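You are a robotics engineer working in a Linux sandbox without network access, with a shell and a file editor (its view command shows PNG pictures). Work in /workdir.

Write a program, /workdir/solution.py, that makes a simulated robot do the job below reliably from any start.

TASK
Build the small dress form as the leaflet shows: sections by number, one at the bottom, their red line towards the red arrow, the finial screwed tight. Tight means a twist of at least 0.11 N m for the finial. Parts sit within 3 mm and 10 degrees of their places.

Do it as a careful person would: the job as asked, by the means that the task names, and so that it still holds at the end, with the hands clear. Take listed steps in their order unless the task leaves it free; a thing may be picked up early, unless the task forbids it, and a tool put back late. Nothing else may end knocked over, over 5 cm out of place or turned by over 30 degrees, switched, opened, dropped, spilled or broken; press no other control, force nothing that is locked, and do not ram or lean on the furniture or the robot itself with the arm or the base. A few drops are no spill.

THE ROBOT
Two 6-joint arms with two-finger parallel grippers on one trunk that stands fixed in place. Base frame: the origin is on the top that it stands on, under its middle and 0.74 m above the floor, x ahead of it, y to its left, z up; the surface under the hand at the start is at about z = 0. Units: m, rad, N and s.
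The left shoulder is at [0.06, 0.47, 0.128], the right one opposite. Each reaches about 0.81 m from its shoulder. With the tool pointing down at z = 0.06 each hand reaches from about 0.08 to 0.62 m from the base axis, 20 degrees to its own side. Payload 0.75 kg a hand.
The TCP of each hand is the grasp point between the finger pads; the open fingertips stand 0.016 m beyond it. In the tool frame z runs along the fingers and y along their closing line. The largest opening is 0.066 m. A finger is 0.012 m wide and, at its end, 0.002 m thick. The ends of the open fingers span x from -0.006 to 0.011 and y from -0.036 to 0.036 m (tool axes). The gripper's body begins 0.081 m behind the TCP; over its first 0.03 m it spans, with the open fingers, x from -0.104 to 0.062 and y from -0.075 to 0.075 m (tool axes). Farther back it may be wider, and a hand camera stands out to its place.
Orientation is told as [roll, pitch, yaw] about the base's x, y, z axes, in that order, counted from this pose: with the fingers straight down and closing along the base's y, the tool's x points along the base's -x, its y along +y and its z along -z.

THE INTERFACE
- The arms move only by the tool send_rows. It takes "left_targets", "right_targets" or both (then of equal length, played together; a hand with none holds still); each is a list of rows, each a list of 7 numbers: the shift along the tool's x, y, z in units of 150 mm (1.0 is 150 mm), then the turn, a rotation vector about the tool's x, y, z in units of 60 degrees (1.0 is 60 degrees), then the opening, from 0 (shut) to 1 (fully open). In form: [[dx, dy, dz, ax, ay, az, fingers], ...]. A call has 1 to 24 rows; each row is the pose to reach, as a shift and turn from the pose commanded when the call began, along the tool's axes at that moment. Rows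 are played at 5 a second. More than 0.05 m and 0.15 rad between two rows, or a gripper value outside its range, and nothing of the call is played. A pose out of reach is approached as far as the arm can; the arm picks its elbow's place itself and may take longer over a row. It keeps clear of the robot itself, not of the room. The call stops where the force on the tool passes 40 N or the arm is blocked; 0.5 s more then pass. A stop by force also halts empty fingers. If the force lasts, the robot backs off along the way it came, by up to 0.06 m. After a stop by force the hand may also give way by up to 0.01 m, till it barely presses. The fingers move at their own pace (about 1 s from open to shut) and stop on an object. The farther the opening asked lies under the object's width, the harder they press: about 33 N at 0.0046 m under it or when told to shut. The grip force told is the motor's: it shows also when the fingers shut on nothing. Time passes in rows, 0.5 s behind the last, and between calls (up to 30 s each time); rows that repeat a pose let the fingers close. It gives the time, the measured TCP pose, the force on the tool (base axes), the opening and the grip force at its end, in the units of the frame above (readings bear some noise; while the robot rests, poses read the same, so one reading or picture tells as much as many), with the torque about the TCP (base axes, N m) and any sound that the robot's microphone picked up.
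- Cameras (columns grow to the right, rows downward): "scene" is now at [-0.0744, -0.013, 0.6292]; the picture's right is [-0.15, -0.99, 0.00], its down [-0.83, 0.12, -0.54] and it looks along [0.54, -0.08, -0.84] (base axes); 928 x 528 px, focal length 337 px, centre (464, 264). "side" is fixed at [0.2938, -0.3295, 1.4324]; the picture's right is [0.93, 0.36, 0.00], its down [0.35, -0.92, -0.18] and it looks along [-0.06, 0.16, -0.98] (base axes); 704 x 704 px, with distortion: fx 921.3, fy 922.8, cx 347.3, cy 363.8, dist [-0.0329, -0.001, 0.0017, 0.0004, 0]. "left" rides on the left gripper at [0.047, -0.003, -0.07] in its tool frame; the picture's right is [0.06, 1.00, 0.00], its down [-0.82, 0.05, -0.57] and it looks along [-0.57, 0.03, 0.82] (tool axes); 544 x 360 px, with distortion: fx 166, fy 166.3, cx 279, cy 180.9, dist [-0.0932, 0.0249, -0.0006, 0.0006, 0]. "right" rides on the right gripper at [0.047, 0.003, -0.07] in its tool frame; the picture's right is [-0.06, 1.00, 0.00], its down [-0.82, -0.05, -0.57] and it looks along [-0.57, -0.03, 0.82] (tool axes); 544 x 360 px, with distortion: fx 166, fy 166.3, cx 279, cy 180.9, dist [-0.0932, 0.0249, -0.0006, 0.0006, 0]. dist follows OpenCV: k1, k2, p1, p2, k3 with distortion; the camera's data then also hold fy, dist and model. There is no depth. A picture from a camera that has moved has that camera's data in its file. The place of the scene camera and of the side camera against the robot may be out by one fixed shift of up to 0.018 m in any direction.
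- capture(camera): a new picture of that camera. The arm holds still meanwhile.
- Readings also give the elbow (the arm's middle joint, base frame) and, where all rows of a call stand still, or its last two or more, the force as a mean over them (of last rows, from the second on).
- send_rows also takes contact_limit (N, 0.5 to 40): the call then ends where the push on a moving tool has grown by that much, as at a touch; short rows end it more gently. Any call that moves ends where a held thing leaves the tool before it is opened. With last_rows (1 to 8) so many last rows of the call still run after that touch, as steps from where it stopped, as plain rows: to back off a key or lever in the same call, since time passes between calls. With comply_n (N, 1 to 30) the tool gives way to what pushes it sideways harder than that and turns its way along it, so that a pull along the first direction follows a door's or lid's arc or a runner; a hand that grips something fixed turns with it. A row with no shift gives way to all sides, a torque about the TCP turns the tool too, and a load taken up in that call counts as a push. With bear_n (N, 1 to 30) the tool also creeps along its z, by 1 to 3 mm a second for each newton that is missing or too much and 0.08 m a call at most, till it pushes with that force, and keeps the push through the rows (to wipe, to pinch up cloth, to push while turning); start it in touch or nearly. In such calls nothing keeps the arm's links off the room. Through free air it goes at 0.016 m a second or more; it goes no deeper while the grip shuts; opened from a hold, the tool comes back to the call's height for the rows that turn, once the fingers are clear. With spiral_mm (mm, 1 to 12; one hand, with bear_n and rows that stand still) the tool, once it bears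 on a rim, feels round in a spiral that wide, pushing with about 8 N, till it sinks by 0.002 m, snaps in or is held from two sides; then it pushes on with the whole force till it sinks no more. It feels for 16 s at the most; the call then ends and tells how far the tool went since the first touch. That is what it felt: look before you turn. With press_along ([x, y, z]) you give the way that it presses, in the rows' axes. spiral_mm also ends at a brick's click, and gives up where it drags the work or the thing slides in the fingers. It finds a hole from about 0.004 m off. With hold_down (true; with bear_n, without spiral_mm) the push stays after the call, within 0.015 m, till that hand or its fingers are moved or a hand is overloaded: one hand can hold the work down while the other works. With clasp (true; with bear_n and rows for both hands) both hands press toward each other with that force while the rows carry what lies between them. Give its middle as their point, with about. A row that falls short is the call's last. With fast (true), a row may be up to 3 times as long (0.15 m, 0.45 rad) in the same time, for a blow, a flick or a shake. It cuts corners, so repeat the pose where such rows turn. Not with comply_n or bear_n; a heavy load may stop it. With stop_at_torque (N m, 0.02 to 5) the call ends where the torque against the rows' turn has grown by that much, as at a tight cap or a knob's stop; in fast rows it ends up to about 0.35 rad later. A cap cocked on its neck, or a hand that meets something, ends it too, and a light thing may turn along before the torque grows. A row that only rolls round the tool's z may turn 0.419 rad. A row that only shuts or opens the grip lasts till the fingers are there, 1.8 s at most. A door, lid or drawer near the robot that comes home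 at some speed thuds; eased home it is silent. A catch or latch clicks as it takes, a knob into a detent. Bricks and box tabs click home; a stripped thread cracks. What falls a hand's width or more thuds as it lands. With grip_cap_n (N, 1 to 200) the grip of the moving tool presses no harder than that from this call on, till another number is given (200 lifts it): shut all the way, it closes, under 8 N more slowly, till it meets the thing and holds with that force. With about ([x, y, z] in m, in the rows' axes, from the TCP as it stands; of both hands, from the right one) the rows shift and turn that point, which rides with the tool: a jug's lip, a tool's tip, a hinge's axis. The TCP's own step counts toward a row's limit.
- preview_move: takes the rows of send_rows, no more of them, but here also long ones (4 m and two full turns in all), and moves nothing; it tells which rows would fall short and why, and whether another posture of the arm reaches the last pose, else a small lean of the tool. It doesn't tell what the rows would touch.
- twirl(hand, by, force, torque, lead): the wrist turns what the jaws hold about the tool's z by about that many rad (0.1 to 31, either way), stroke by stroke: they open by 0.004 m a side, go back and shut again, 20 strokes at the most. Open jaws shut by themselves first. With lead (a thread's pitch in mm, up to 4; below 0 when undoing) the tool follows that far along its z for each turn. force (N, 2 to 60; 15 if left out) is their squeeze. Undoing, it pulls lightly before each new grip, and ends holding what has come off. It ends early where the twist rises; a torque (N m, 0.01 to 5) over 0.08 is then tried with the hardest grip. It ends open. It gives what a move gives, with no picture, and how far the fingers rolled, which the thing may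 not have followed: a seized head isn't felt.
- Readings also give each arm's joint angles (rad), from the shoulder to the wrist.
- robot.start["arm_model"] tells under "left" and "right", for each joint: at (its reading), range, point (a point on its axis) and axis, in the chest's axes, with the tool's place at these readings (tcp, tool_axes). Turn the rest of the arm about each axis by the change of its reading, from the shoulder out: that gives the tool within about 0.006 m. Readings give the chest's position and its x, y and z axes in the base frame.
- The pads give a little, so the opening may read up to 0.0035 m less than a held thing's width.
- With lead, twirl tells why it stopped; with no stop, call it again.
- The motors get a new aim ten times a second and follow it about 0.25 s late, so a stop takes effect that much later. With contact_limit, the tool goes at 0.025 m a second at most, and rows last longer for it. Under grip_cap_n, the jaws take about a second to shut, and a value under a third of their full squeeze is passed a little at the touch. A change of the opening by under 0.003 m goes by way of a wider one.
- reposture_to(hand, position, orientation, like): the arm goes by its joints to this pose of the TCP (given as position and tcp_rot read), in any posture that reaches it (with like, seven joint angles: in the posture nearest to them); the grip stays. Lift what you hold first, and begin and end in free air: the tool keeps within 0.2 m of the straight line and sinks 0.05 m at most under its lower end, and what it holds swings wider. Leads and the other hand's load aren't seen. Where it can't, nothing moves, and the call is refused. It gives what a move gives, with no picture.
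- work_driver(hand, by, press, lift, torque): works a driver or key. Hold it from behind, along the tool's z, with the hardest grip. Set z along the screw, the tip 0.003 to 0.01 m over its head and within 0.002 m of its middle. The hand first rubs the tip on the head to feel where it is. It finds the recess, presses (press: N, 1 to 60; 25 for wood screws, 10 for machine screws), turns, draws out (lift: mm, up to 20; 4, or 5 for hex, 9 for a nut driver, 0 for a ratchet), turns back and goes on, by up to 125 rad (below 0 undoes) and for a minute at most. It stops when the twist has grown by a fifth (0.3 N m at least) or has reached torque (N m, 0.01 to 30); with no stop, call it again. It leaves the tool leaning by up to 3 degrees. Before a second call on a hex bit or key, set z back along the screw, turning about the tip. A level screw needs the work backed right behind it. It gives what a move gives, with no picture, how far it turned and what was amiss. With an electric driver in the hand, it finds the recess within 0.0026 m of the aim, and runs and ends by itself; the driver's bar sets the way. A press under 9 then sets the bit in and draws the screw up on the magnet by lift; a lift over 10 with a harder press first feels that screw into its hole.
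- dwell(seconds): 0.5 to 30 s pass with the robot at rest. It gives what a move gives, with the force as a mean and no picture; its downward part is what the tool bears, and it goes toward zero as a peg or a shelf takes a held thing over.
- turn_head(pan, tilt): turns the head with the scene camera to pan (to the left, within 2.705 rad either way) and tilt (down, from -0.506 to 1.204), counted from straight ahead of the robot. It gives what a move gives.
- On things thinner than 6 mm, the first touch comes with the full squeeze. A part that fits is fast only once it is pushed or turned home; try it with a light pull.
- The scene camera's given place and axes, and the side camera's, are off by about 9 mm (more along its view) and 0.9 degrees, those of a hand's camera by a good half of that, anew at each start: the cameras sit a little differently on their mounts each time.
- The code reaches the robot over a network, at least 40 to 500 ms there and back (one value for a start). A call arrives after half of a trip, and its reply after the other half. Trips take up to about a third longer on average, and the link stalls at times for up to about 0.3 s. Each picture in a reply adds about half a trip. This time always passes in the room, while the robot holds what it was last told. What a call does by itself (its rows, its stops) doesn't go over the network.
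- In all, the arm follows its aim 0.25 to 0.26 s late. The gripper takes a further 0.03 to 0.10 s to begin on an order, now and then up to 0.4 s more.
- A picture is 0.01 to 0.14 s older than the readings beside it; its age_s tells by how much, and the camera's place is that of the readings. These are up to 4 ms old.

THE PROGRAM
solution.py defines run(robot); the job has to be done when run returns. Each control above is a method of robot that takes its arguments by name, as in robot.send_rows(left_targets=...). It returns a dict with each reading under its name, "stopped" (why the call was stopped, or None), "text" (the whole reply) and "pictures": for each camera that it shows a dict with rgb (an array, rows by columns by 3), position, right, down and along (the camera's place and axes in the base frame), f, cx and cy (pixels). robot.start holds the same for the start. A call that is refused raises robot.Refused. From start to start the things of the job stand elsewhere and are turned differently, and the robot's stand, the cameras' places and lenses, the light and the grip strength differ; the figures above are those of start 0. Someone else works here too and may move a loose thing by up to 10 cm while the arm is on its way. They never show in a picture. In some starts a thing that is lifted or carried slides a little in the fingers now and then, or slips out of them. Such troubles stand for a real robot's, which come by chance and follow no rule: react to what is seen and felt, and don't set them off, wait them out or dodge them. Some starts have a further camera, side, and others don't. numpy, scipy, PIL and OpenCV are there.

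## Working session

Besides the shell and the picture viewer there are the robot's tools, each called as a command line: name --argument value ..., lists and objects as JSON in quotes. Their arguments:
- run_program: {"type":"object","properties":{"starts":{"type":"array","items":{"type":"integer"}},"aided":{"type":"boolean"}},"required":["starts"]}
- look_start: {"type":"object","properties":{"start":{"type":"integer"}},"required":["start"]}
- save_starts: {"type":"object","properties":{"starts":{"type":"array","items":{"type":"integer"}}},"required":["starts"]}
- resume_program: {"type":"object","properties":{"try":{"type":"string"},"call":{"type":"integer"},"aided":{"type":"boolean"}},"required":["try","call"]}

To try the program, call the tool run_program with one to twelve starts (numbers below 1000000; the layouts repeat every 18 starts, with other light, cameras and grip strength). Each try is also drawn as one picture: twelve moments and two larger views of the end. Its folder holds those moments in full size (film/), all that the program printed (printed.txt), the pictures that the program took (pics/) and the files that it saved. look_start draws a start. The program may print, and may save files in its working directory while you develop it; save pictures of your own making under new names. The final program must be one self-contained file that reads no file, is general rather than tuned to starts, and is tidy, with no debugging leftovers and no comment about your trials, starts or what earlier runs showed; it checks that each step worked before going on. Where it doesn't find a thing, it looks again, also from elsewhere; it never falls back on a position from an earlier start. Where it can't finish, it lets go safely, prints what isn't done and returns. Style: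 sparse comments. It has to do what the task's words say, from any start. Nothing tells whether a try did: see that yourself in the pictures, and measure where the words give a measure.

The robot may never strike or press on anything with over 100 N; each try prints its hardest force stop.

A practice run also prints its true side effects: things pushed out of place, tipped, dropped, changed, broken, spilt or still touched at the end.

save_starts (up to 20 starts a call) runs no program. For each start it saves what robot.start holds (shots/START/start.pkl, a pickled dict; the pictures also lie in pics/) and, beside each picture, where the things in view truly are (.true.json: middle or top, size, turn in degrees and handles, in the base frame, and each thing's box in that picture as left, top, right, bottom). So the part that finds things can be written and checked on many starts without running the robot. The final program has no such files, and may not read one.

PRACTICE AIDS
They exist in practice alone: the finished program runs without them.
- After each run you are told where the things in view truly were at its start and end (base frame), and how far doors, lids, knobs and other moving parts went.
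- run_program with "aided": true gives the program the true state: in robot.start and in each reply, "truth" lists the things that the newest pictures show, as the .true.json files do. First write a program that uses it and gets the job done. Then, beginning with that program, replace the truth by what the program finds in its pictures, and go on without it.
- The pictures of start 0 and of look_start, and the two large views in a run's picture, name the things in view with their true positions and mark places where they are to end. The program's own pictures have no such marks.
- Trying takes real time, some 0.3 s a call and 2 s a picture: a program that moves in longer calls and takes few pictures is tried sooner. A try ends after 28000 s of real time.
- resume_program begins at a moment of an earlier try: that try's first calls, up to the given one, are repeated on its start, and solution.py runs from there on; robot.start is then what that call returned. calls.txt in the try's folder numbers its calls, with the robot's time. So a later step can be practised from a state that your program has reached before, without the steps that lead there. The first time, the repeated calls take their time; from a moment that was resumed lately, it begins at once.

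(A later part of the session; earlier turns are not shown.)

```bash
cd /workdir && sed -n 980,1300p solution.py
```

```text
    swing = rot(unit(normal) * np.arctan2(norm(normal), before.R[:, 2] @ pose.R[:, 2]))
    return pose if part.digit else Pose(pose.p, swing @ before.R)


class Bench:
    """What stands where, and how the arms get about in it."""

    def __init__(self, robot):
        self.robot = robot
        self.parts = kit()
        self.pole, self.finial = self.parts[0], self.parts[-1]
        self.arms, self.built, self.strays = [], [], []
        self.leaflet = slope([BOARD[0] + 0.03, -0.35, 0], [BOARD[0] + 0.03, 0.35, 0])
        self.base = self.head = self.pan = self.socket = self.holder = None

    def seat(self, part):
        """Where a part belongs."""
        below = self.parts[1:self.parts.index(part)]
        return raised(self.socket, part.height / 2 + (-SOCKET if part is self.pole else sum(p.height for p in below)))

    def posts(self, without=()):
        found = [post(self.base.p - 0.1 * X, self.base.p - 0.04 * X, 0.05, 0.5), *self.leaflet]
        if self.socket:
            mouth = self.socket.p
            found += [post(mouth, mouth, 0.068, mouth[2] - 0.02), post(mouth, mouth, 0.022, mouth[2])]
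        if self.holder:
            found.append(post(self.holder.p, self.holder.p, 0.022, MAT + HOLDER))
        found += [footprint(part, part.pose) for part in self.parts if part.pose and part not in without]
        return found + self.strays

    def route(self, arm, pose):
        others = [post(other.shoulder, other.pose.p, 0.08, 0.7) for other in self.arms if other is not arm]
        return route(arm, pose, self.posts() + others)

    def go(self, arm, pose, **options):
        arm.sweep(self.route(arm, pose), **options)

    def park(self, but=None):
        for arm in self.arms:
            if arm is not but and not arm.parked:
                self.go(arm, arm.home, rest=0)

    def scene(self, pan=0.0):
        turned, self.pan = pan != self.pan, pan
        if turned:
            self.robot.turn_head(pan=pan, tilt=1.1)
        view = View(self.robot.capture(camera='scene')['pictures']['scene'])
        self.base = self.base or find_board(view)
        if self.base:
            view.pose = (self.head or self.base) @ view.told
            fit = fit_board(view) if turned or not self.head else fit_grid(view)
            if fit:
                view.pose, self.head = fit[0], fit[0] @ view.told.inv
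        return view

    def find_fixtures(self):
        for pan in 0.0, 0.7, -0.7:
            view = self.scene(pan)
            if self.head:
                self.socket, self.holder = find_foot(view) or self.socket, find_holder(view) or self.holder
            if self.holder:
                self.pole.pose, self.pole.views = raised(self.holder, POLE / 2), [view]
            if self.socket and self.holder:
                return view

    def begin(self):
        if not self.arms:
            self.find_fixtures()
            if not self.head:
                raise Trouble('the board is not to be seen')
            self.arms = [Arm(self.robot, name, self.base) for name in ('left', 'right')]
            for arm in self.arms:
                arm.look(self.robot.start['pictures'][arm.name])
        self.park()
        view = self.find_fixtures()
        if not view:
            raise Trouble('the foot or the pole is not to be seen')
        edge = find_leaflet(view, 185) or find_leaflet(view, 170) or find_leaflet(view, 155)
        if edge:
            self.leaflet = slope(*edge)
        self.survey(view)
        for arm in self.arms[::-1]:
            self.park(but=arm)
            self.calibrate(arm)

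    def calibrate(self, arm):
        for x, y, z, heading, lean in ((-0.03, 0.32, 0.13, -70, 0), (-0.05, 0.3, 0.13, 90, 0), (-0.03, 0.3, 0.13, 180, 0),
                                       (-0.07, 0.2, 0.12, 90, 45), (-0.07, 0.03, 0.12, 90, 45), (-0.06, 0.03, 0.28, 90, 48)):
            pose = tool([x, y * arm.side, z], -arm.side * heading * DEG, lean * DEG)
            if passable(arm, [pose], self.posts()) > 0.02:
                self.go(arm, pose)
                arm.look(unsure=True)

    def watch_foot(self, view):
        """Follows the foot, and what is built on it, if it has shifted."""
        sights = [(view, lambda eye: foot_edges(eye, bare=False))]
        quality, pose = fit_edges(sights, self.socket, [0.003, 0.003, 0, 0, 0, 0.05])
        if quality < 0.5:
            quality, pose = fit_edges(sights, find_foot(view) or pose, [0.003, 0.003, 0, 0, 0, 0.05])
        if quality > 0.5 and apart(pose, self.socket) > 0.0015:
            for part in self.built:
                part.pose = pose @ self.socket.inv @ part.pose
            self.socket = pose

    def survey(self, view):
        """Finds the loose parts that are not, or no longer, where they were thought to be."""
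        fixed = self.built + [arm.load for arm in self.arms]
        if self.pole not in fixed and not self.pole.pose:
            self.find_pole(view)
        loose = [part for part in self.parts[1:] if part not in fixed]
        overall = view.pose.p[2] > 0.45
        unsure = [part for part in loose if not part.pose or overall and refit([view], part, part.pose, 0.002)[0] < 0.42]
        strays, self.strays = self.strays, []
        loads = [footprint(arm.load, arm.held) for arm in self.arms if arm.load]
        for part, (quality, pose) in find_parts(view, unsure, self.posts(unsure) + loads).items():
            if quality > (0.45 if part.digit else 0.5):
                part.found_at(pose)
                part.views = [view]
                strays = [stray for stray in strays if norm(stray[:2] - pose.p[:2]) > part.reach + 0.03]
        self.strays = find_strays(view, self.posts()) if overall and all(arm.parked for arm in self.arms) else strays

    def find_pole(self, view):
        quality, pose = fit_edges([(view, pole_edges(0.06, POLE))], self.holder, [0.002, 0.002, 0, 0.02, 0.02, 0])
        if quality > 0.4:
            self.pole.pose, self.pole.views = raised(self.holder, POLE / 2), [view]

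    def lookouts(self):
        """Views from ever more places."""
        self.park()
        for pan in 0.0, 0.7, -0.7:
            yield self.scene(pan)
        for arm in self.arms:
            for x, y in (0.06, 0.5), (0.08, 0.32), (0.06, 0.14), (-0.15, 0.14), (-0.08, 0.34):
                pose = tool([x, y * arm.side, 0.16], -arm.side * 90 * DEG, -10 * DEG)
                if passable(arm, [pose], self.posts()) > 0.02:
                    self.go(arm, pose)
                    yield arm.look()
            yield self.scene()
            self.park()

    def search(self, part):
        for view in self.lookouts():
            self.survey(view)
            if part.pose:
                return
        part.mirages = []
        raise Trouble(f'the {part.name} is not to be found')

    def inspect(self, arm, part):
        """Has a close look at a part; its pose is None if it is not there."""
        view, before = arm.look(), part.pose
        part.views = part.views[:1] + part.views[1:][-1:] + [view]
        if part is self.pole:
            _, self.holder = fit_edges([(v, holder_edges) for v in part.views], self.holder, [0.002, 0.002, 0, 0, 0, 0])
            part.pose = raised(self.holder, POLE / 2)
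            return
        if not view.fitted:
            arm.steer_by(view, part)
        joint, pose = match(part.views, part, before(part.mark))
        quality, close = refit([view], part, pose or before, 0.002)
        if pose and quality > 0.35 and norm(close.p - pose.p) < 0.004:
            part.found_at(pose)
            part.pose = alike(part, part.pose, before)
        else:
            part.pose = None
            part.mirages.append(before.p)

    def view_form(self):
        """Views of the form from a hand's camera and from the scene camera."""
        views = []
        arm = min(self.arms, key=lambda arm: norm(arm.pose.p - self.socket.p))
        pose = tool(self.socket.p + [0, 0.08 * arm.side, 0.24], -arm.side * 90 * DEG, 36 * DEG)
        if passable(arm, [pose], self.posts()) > 0.01:
            self.go(arm, pose)
            views.append(arm.look())
        self.park()
        views.append(self.scene())
        self.watch_foot(views[-1])
        return views

    def seated(self, part):
        """Looks whether a part is in its place, the finial anywhere on its thread, and keeps the books on it."""
        play = THREAD / 2 * (part is self.finial)
        views, seat = self.view_form(), raised(self.seat(part), play)
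        if part is self.pole:
            quality, pose = fit_edges([(view, pole_edges(0.04, POLE)) for view in views], raised(self.socket, -SOCKET),
                                      [0, 0, 0, 0.02, 0.02, 0])
            pose = pose @ Pose(Z * POLE / 2)
        else:
            quality, pose = fit_edges([(view, part.outline) for view in views], seat, [0.002, 0.002, 0.003, 0, 0, 0.1])
        pose = alike(part, pose, seat)
        miss = pose - seat
        there = quality > (0.24 if part.digit else 0.31) and abs(miss[2]) < 0.005 + play and abs(miss[5]) < 12 * DEG
        self.built = self.parts[:self.parts.index(part) + there]
        part.pose, self.pole.views = pose if there else None, views
        self.survey(views[-1])
        return there


LEANS = 42, 48, 56
TIGHT = 0.11
FEELS = (0, 0), (0, 0), (1, 0), (-1, 0), (0, 1), (0, -1)


def grasp(part, turn, lean):
    """A hand pose in the part's frame, from angles in degrees."""
    return tool(part.hold, turn * DEG, lean * DEG) @ PAD.inv


def descent(hand):
    """The way down that is square to a hand's closing line."""
    return unit(hand.R[:, 1] * hand.R[2, 1] - Z)


class Job(Bench):
    """The steps of the leaflet."""

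    def __init__(self, robot):
        super().__init__(robot)
        self.slack_thread, self.idle_twists, self.blocked = THREAD, [], []

    def room_to_fit(self, arm, part, hand):
        """The least room for a hand on the way down to a part's seat."""
        seat = self.seat(part)
        rise = 0.04 if part is self.pole else self.socket.p[2] - SOCKET + POLE + 0.05 - seat.p[2]
        return passable(arm, [raised(seat @ hand, r) for r in np.linspace(0, rise, 6)], self.posts([part, *self.parts[1:]]))

    def fitting_grasp(self, arm, part):
        """The turn and lean with which an arm can bring a part to its seat, or None."""
        turn = 180 * (self.socket.inv(arm.shoulder)[0] > 0)
        for lean in [54] if part in (self.pole, self.finial) else LEANS:
            if self.room_to_fit(arm, part, grasp(part, turn, lean)) > 0.012:
                return turn, lean

    def can_pick(self, arm, part, hand, room=0.003):
        poses = [hand, raised(hand, 0.025), hand + descent(hand) * -0.05]
        return (all(apart(hand, other) > 0.02 for other in self.blocked)
                and passable(arm, poses, self.posts([part]), part.gap) > room)

    def free_spots(self, arm, part, axes):
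        """Poses in which the part would rest on the board, turned about the vertical from some axes."""
        posts, height = self.posts([part]), MAT - (part.cloud @ axes[2]).min()
        spots = [Pose([x, y * arm.side, height], rot(Z * turn * DEG) @ axes) for x in np.arange(-0.09, 0.1, 0.03)
                 for y in np.arange(-0.06, 0.37, 0.03) for turn in range(-180, 180, 20)]
        best = Pose(self.socket.p + Y * arm.side * 0.15, axes)
        spots.sort(key=lambda spot: norm((spot - best) * [1, 1, 0, 0, 0, 0.12]))
        return (spot for spot in spots if distance(spot(part.cloud), posts).min() > 0.015)

    def grasps(self, arm, part, pose, leans):
        """The grasps with which an arm can lift a part from a pose, as (turn, hand pose in the part's frame)."""
        sideways = np.arctan2(pose.R[2, 1], pose.R[2, 0]) / DEG
        turns = ((0, 180) if part.digit else (-90, 0, 90, 180) if part is self.pole else
                 (sideways, sideways + 180) if pose.tilt > 10 * DEG else range(0, 360, 15))
        for lean in leans:
            hands = [(turn, grasp(part, turn, lean)) for turn in turns]
            if part is not self.pole:
                hands.sort(key=lambda h: norm(arm.joints(pose @ h[1])[[3, 5]]))
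            for turn, hand in hands:
                if self.can_pick(arm, part, pose @ hand):
                    yield turn, hand

    def plans(self, part):
        """Ways to get on with a part, as (action, arm, hand pose in the part's frame, where to take it or None)."""
        arms = sorted(self.arms, key=lambda arm: norm(arm.shoulder - part.pose.p))
        for arm in arms:
            fitting = self.fitting_grasp(arm, part)
            if not fitting:
                continue
            if part.pose.tilt < 4 * DEG:
                for turn, hand in self.grasps(arm, part, part.pose, sorted({fitting[1], LEANS[-1]})):
                    if turn == fitting[0] or not part.digit:
                        yield self.pick, arm, hand, None
            spots = (spot for spot in self.free_spots(arm, part, self.socket.R)
                     if part is not self.pole and self.can_pick(arm, part, spot @ grasp(part, *fitting), 0.01))
            spots = list(itertools.islice(spots, 12))
            for turn, hand in self.grasps(arm, part, part.pose, (0, 15, -15, 30, -34, 45, -45, 56)):
                swivel = upright(0 * Z, 0 if part.digit else (fitting[0] - turn) * DEG)
                spot = next((spot for spot in spots if self.can_pick(arm, part, spot @ swivel @ hand)), None)
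                if spot:
                    yield self.pick, arm, hand, spot @ swivel
        leans = (90, -90, 70, -70, 110, -110) if part.pose.tilt > 0.8 else (0, 15, -15, 30, -34, 45)
        for arm in arms:
            for turn, hand in self.grasps(arm, part, part.pose, leans):
                spot = self.resting_spot(arm, part, hand)
                if spot:
                    yield self.pick, arm, hand, spot
        if part.digit:
            yield from self.drags(arms[0], part)

    def drags(self, arm, part):
        """Plans to draw a section that no hand can grip into the open, with a fingertip in its hole."""
        posts, points = self.posts([part]), part.pose(part.cloud)
        least = min(distance(points, posts).min(), 0.004) - 0.001
        for length, angle in itertools.product((0.04, 0.07, 0.1), range(0, 360, 30)):
            step = length * rot(Z * angle * DEG)[0]
            if (distance(np.linspace(points, points + step, 6), posts).min() < least
                    or part.pose.p[2] < part.height / 2 + 0.003 and floor(points + step).any()
                    or not all(any(self.grasps(arm, part, part.pose + step * share, (0, 30))) for share in (0.5, 1))):
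                continue
            hands = [tool(part.pose(part.mark) - 0.006 * Z, heading * DEG, lean * DEG) @ Pose([corner, 0, 0.016]).inv
                     for lean, corner in ((30, 0.0085), (-30, -0.002)) for heading in range(0, 360, 30)]
            for hand in sorted(hands, key=lambda hand: -hand.R[:, 2] @ step):
                if passable(arm, [raised(hand, 0.05), hand, hand + step, raised(hand + step, 0.05)], posts) > 0:
                    yield self.drag, arm, part.pose.inv @ hand, part.pose + step

    def resting_spot(self, arm, part, hand):
        """Where a hand can lay a part down: upright if the hand holds it from above, else tipped or on its side."""
        axes = upright(0 * Z, -arm.side * 90 * DEG - np.arctan2(-hand.R[0, 1], hand.R[1, 1])).R
        excess = np.pi - hand.tilt - LEANS[-1] * DEG
        hinge = unit(np.cross(Z, axes @ hand.R[:, 2]))
        if part is self.pole or excess > 12 * DEG and not part.digit:
            axes = rot(hinge * np.pi / 2) @ axes
            axes = rot(Z * (arm.side * np.pi / 2 - np.arctan2(axes[1, 2], axes[0, 2]))) @ axes
        elif excess > 0:
            axes = rot(hinge * excess) @ axes
        spots = (spot for spot in self.free_spots(arm, part, axes) if self.can_pick(arm, part, off_floor(spot @ hand)))
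        return max(itertools.islice(spots, 60), default=None,
                   key=lambda spot: min(distance(spot(part.cloud), self.posts([part])).min(), 0.035))

    def fetch(self, part):
        """Takes a part up as it must be held at the pole, setting it down to grip it anew where needed."""
```

```bash
cd /workdir && sed -n 1300,1640p solution.py
```

```text
        """Takes a part up as it must be held at the pole, setting it down to grip it anew where needed."""
        for _ in range(8):
            if not part.pose:
                self.search(part)
            before = part.pose
            for action, arm, hand, spot in itertools.islice(self.plans(part), 60):
                self.park(but=arm)
                target = before @ hand
                with contextlib.suppress(Trouble):
                    route = self.route(arm, target + self.approach(part, target) * -0.05)
                    if arm.reaches(route, [target, target + 0.005 * unit(arm.shoulder - target.p), target]):
                        break
            else:
                if not self.strays + self.blocked:
                    raise Lost(f'no hand can get at the {part.name}')
                self.strays, self.blocked = [], []
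                continue
            arm.sweep(route)
            self.inspect(arm, part)
            if part.pose and apart(part.pose, before) < 0.012 and self.can_pick(arm, part, part.pose @ hand, -0.002):
                action(arm, part, hand, spot)
                if arm.load:
                    return arm
        raise Trouble(f'the {part.name} could not be gripped')

    def approach(self, part, target):
        """The way that a hand comes at a part: level at the standing pole, else from above."""
        return unit(target.R[:, 2] * [1, 1, 0]) if part is self.pole and part.pose.tilt < 0.5 else descent(target)

    def pick(self, arm, part, hand, spot):
        target = off_floor(part.pose @ hand)
        way = self.approach(part, target)
        arm.opening = part.gap / OPEN
        self.blocked.append(target)
        for short, within in (0.028, 0.002 if part.digit else 0.004), (0, 0.002):
            stop = target + way * -short
            arm.line(stop, speed=0.04 + short, free=False)
            if norm(arm.torque) > 1.2 or (stop.p - arm.pose.p) @ way > 0.007 + short:
                raise Trouble(f'the fingers do not get round the {part.name}')
            arm.settle(stop, within, way=way)
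        self.blocked.pop()
        arm.grip(0, grip_cap_n=part.squeeze)
        miss = (part.pose(hand.p) - arm.pose.p) @ target.R
        arm.load, arm.in_hand, arm.first_gap, part.pose = part, hand.inv + miss * [1, 0, 1], arm.gap, None
        if not arm.holding:
            raise Trouble(f'the grip on the {part.name} failed')
        arm.line(raised(arm.pose, 0.05), speed=0.06, rest=0)
        if spot:
            self.set_down(arm, spot)

    def drag(self, arm, part, hand, spot):
        target, step = part.pose @ hand, (spot.p - part.pose.p) * [1, 1, 0]
        arm.grip(0.001)
        arm.line(raised(target, 0.015), speed=0.06)
        arm.settle(raised(target, 0.015), 0.002)
        part.pose = None
        arm.line(target, target + step, speed=0.025, free=False)
        arm.line(raised(target + step, 0.06))
        arm.grip(OPEN)

    def let_go(self, arm, pose, gap=OPEN):
        arm.grip(gap)
        part, arm.load = arm.load, None
        part.pose, part.last_seen, part.views = pose, pose or part.last_seen, []

    def set_down(self, arm, spot):
        self.survey(self.scene())
        if distance(spot(arm.load.cloud), self.posts()).min() < 0.005:
            raise Trouble(f'the place for the {arm.load.name} is taken')
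        target = off_floor(spot @ arm.in_hand.inv)
        self.go(arm, raised(target, 0.035), rest=1)
        arm.line(raised(target, -0.003), speed=0.04, free=False)
        if (arm.pose - target)[2] > 0.008:
            self.strays.append(footprint(arm.load, spot))
            raise Trouble(f'the {arm.load.name} does not come down on the board')
        self.let_go(arm, spot, arm.load.gap)
        arm.line(raised(target, 0.05), rest=0)
        arm.opening = 1.0

    def face(self, arm, part):
        """Counts the turn of a held part that has no front from the side on which the arm stands."""
        turn = np.arctan2(-arm.in_hand.R[1, 0], arm.in_hand.R[1, 1])
        arm.in_hand = arm.in_hand @ upright(0 * Z, turn - self.fitting_grasp(arm, part)[0] * DEG)

    def measure_hold(self, arm):
        """Measures how a part sits in the fingers; gives the scene camera's view."""
        part, own, scene = arm.load, arm.look(), self.scene()
        if part is self.pole:
            end, ends = Pose(-Z * POLE / 2), [(own, pole_edges(0, 0.045)), (scene, pole_edges(0.003, 0.045))]
            quality, seen = fit_held([*ends, (scene, pole_edges(0.08, POLE))], arm.held @ end,
                                     [0.002, 0.004, 0.004, 0.02, 0.02, 0], arm.pose @ PAD, 2)
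            seen = seen @ end.inv
        else:
            quality, seen = fit_held([(own, part.outline), (scene, part.outline)], arm.held,
                                     [0.001, 0.003, 0.003, 0.06, 0.02, 0.03], arm.pose @ PAD, 10)
            seen = alike(part, seen, arm.held)
        if not arm.holding or quality < 0.22:
            raise Trouble(f'the {part.name} is not to be seen in the fingers')
        arm.in_hand = arm.pose.inv @ seen
        return scene

    def check_hold(self, arm):
        """As measure_hold, and makes sure that the part can still be fitted as it is held."""
        part, scene = arm.load, self.measure_hold(arm)
        self.watch_foot(scene)
        slid = norm((arm.in_hand.inv @ PAD).p - part.hold) > 0.008 or arm.held.tilt > 8 * DEG
        slid |= abs(arm.gap - arm.first_gap) > 0.0018
        if slid and part is not self.pole or self.room_to_fit(arm, part, arm.in_hand.inv) < 0.002:
            raise Trouble(f'the {part.name} has slipped in the fingers')
        return scene

    def plant(self, arm):
        end = lambda: arm.in_hand @ Pose(-Z * POLE / 2)
        depth = lambda: (self.socket - arm.pose @ end())[2]
        self.go(arm, raised(self.socket, 0.04) @ end().inv, rest=0)
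        for x, y in FEELS:
            arm.line(raised(self.socket, 0.025) @ end().inv)
            self.check_hold(arm)
            if arm.held.tilt > 4 * DEG:
                continue
            mouth = self.socket + np.array([x, y, 0]) * 0.0012
            arm.line(raised(mouth, 0.015) @ end().inv, raised(mouth, 0.005) @ end().inv, speed=0.03)
            arm.settle(raised(mouth, 0.004), 0.0008, end())
            arm.line(raised(mouth, -0.01) @ end().inv, speed=0.015, free=False)
            if depth() > 0.004:
                arm.line(raised(mouth, -SOCKET - 0.005) @ end().inv, speed=0.02, free=False)
                if depth() > SOCKET - 0.007:
                    return
        raise Trouble('the pole does not go into the foot')

    def find_tip(self, views):
        """The pole's upper end; the pole has some play in the foot."""
        foot, top = raised(self.socket, -SOCKET), self.built[-1]
        low = 0.04 if top is self.pole else self.seat(top).p[2] + top.height / 2 + 0.002 - foot.p[2]
        if low > POLE - 0.02:
            return np.r_[top.pose.p[:2], foot.p[2] + POLE]
        quality, pose = fit_edges([(view, pole_edges(low, POLE - 0.002)) for view in views], foot, [0, 0, 0, 0.02, 0.02, 0])
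        return pose(Z * POLE)

    def thread(self, arm, part, depth):
        """Sets a part over the pole's tip and lowers it by some depth."""
        over = raised(self.socket, POLE - SOCKET + part.height / 2)
        at = lambda rise: raised(over, rise) @ arm.in_hand.inv
        self.go(arm, at(0.012 + part.width / 2))
        for x, y in FEELS:
            view = self.check_hold(arm)
            over.p[:2] = self.find_tip(self.pole.views + [view])[:2] + np.array([x, y]) * 0.002
            self.pole.views = []
            arm.line(at(0.014), at(0.006), speed=0.05)
            arm.settle(raised(over, 0.005), 0.0008 if part is self.finial else 0.0013, arm.in_hand)
            arm.line(at(-0.012), speed=0.02, free=False)
            if depth > 0.01 and (arm.held - over)[2] < -0.005:
                arm.line(at(-depth - 0.006), speed=0.03, free=False)
            if (arm.held - over)[2] < -depth:
                return
            arm.line(at(0.012 + part.width / 2), speed=0.05)
        raise Trouble(f'the {part.name} does not go onto the pole')

    def stack(self, arm, part):
        self.thread(arm, part, 0.022 if part.height > 0.02 else 0.005)
        seat = self.seat(part)
        for rise in sorted({max((arm.held - seat)[2] - 0.025, 0.007), 0.007}, reverse=True):
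            arm.line(raised(seat, rise) @ arm.in_hand.inv, speed=0.06, free=False)
            if (arm.held - seat)[2] > rise + 0.012:
                raise Trouble(f'the {part.name} sticks on the pole')
        arm.settle(raised(seat, 0.005), 0.001, arm.in_hand)
        arm.line(raised(seat, -0.003) @ arm.in_hand.inv, speed=0.02, free=False)

    def back_off(self, arm):
        arm.line(arm.pose + (0.015 * Z - 0.075 * unit(arm.pose.R[:, 2] * [1, 1, 0])), rest=0)

    def fit(self, part):
        if not part.pose and self.seated(part):
            return
        arm = self.fetch(part)
        if not part.digit:
            self.face(arm, part)
        if part is self.pole:
            self.plant(arm)
        elif part is self.finial:
            self.thread(arm, part, 0.003)
            self.slack_thread = THREAD
        else:
            self.stack(arm, part)
        self.let_go(arm, raised(self.seat(part), THREAD * (part is self.finial)))
        self.back_off(arm)
        if not self.seated(part):
            raise Trouble(f'the {part.name} is not in its place')

    def stance(self):
        """The arm that can swing farthest round the finial, its middle heading, and the swing to each side."""
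        ball, posts = self.finial.pose(self.finial.hold), self.posts([self.pole, self.finial])
        for swing, arm in itertools.product(np.array([50, 40, 30, 20]) * DEG, self.arms[::-1]):
            middle = np.arctan2(*(ball - arm.shoulder)[1::-1])
            hands = [tool(ball, middle + angle, 54 * DEG) @ PAD.inv for angle in np.linspace(-swing, swing, 9)]
            if passable(arm, hands, posts) > 0:
                return arm, middle, swing
        raise Lost('no hand can turn the finial')

    def screw(self, offset, turning):
        """Turns the finial till the wrist has twice felt it tight; then two squeezes centre it.

        The grip is meant to slip before the foot turns: it gets harder only where the twist is not felt.
        The last strokes are short so that it slips little.
        """
        arm, middle, reach = self.stance()
        ball = self.seat(self.finial)(self.finial.hold) + offset + 0.001 * Z
        at = lambda angle: tool(ball + Z * self.slack_thread, middle + angle, 54 * DEG) @ PAD.inv
        drift, felt, extra = np.zeros(3), 0, 0

        def swing(end, drift=0 * Z, **options):
            start = wrap(arm.pose.yaw + np.pi - middle)
            poses = [at(angle) + drift * (start - angle) / (2 * reach)
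                     for angle in np.linspace(start, end, int(abs(end - start) / 0.125) + 2)[1:]]
            arm.follow([arm.joints(arm.reading_for(pose)) for pose in poses], **options)

        def regrip(angle, within, hard=False):
            arm.grip(0.042)
            swing(angle, rest=1)
            arm.settle(at(angle), within)
            arm.grip(0, grip_cap_n=200 if hard else 24)
            if abs(arm.gap - self.finial.width) > 0.005:
                raise Trouble('the fingers have missed the finial')

        self.park(but=arm)
        self.go(arm, raised(at(0), 0.035))
        arm.look()
        arm.line(at(0), speed=0.05)
        for _ in range(turning * (int(self.slack_thread / PITCH * np.pi / reach) + 10)):
            loose = self.slack_thread > PITCH * (reach / np.pi + 0.05)
            span = 2 * reach if loose else 36 * DEG
            extra += not loose
            regrip(span - reach, 0.0015, hard=extra > 3)
            self.slack_thread = max(self.slack_thread - PITCH * span / (2 * np.pi), 0)
            try:
                swing(-reach, drift, rest=0, free=False, stop_at_torque=TIGHT + 0.01)
                if len(self.idle_twists) > 5 and arm.torque[2] - np.median(self.idle_twists) > TIGHT:
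                    felt += 1
                elif loose:
                    drift, felt = np.clip(drift + 0.5 * (at(-reach).p - arm.pose.p), -0.005, 0.005), 0
                    self.idle_twists.append(arm.torque[2])
            except Stopped:
                if 'torque' not in str(arm.reply['stopped']):
                    raise
                felt += 1
            if felt == 2:
                break
        for angle in 0.8 * reach, -0.8 * reach:
            regrip(angle, 0.0008)
        arm.grip(OPEN)
        self.back_off(arm)
        return felt == 2 or not turning

    def tighten(self):
        offset, tight = np.zeros(3), False
        for _ in range(5):
            tight = self.screw(offset, not tight)
            if not self.seated(self.finial):
                raise Trouble('the finial has come off')
            miss = self.finial.pose.p - self.seat(self.finial).p
            if miss[2] > 0.0027:
                tight, self.slack_thread = False, miss[2] - 0.002
            if tight and norm(miss[:2]) < 0.0018:
                return
            offset -= 0.6 * miss * [1, 1, 0]
        raise Lost('the finial is not tight and upright')

    def free_hand(self, arm):
        """Lays what a hand holds on the board; a part that is well down the pole is left to slide home."""
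        at_pole = norm((arm.pose.p - self.socket.p)[:2]) < 0.03
        top = self.socket.p[2] + (POLE - SOCKET) * bool(self.built)
        depth = at_pole * (top - arm.held(-Z * arm.load.height / 2)[2]) if arm.load else 0
        if arm.holding and depth < 0.02:
            arm.line(raised(arm.pose, max(depth + 0.03, 0.01)), speed=0.06)
            with contextlib.suppress(Trouble):
                self.measure_hold(arm)
            spot = self.resting_spot(arm, arm.load, arm.in_hand.inv)
            if not spot:
                raise Lost(f'there is no room to lay the {arm.load.name} down')
            return self.set_down(arm, spot)
        if arm.load or arm.opening < 1:
            arm.grip(OPEN)
        if at_pole or arm.load is self.pole:
            self.back_off(arm)
        if arm.pose.p[2] < 0.1:
            arm.line(raised(arm.pose, 0.05))
        arm.load = None

    def recover(self):
        """Frees the hands and looks how much of the form stands."""
        for arm in self.arms if self.socket else []:
            self.free_hand(arm)
        self.park()
        while self.built and not self.seated(self.built[-1]):
            print(f'The {self.parts[len(self.built)].name} is no longer seen in its place.')

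    def advance(self):
        """Takes the next step; tells whether it was the last."""
        if len(self.built) < len(self.parts):
            self.fit(self.parts[len(self.built)])
            return False
        self.tighten()
        return True

    def persist(self, step):
        """Tries a step till it works, tidying up after each failure."""
        for attempt in range(6):
            try:
                if attempt:
                    self.recover()
                return step()
            except Lost:
                raise
            except Trouble as trouble:
                print(f'Trying again: {trouble}.')
        raise Lost('it went wrong too often')


def run(robot):
    job = Job(robot)
    try:
        job.persist(job.begin)
        if not any(job.persist(job.advance) for _ in range(2 * len(job.parts))):
            raise Lost('the parts do not stay in their places')
        print('The dress form is built and its finial is tight.')
    except (Trouble, robot.Refused) as trouble:
        for _ in range(3):
            with contextlib.suppress(Trouble, robot.Refused):
                job.recover()
                break
        missing = [f'fitting the {part.name}' for part in job.parts if part not in job.built]
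        print(f'Stopped because {trouble}. Not done: {", ".join(missing + ["tightening the finial"])}.')
```

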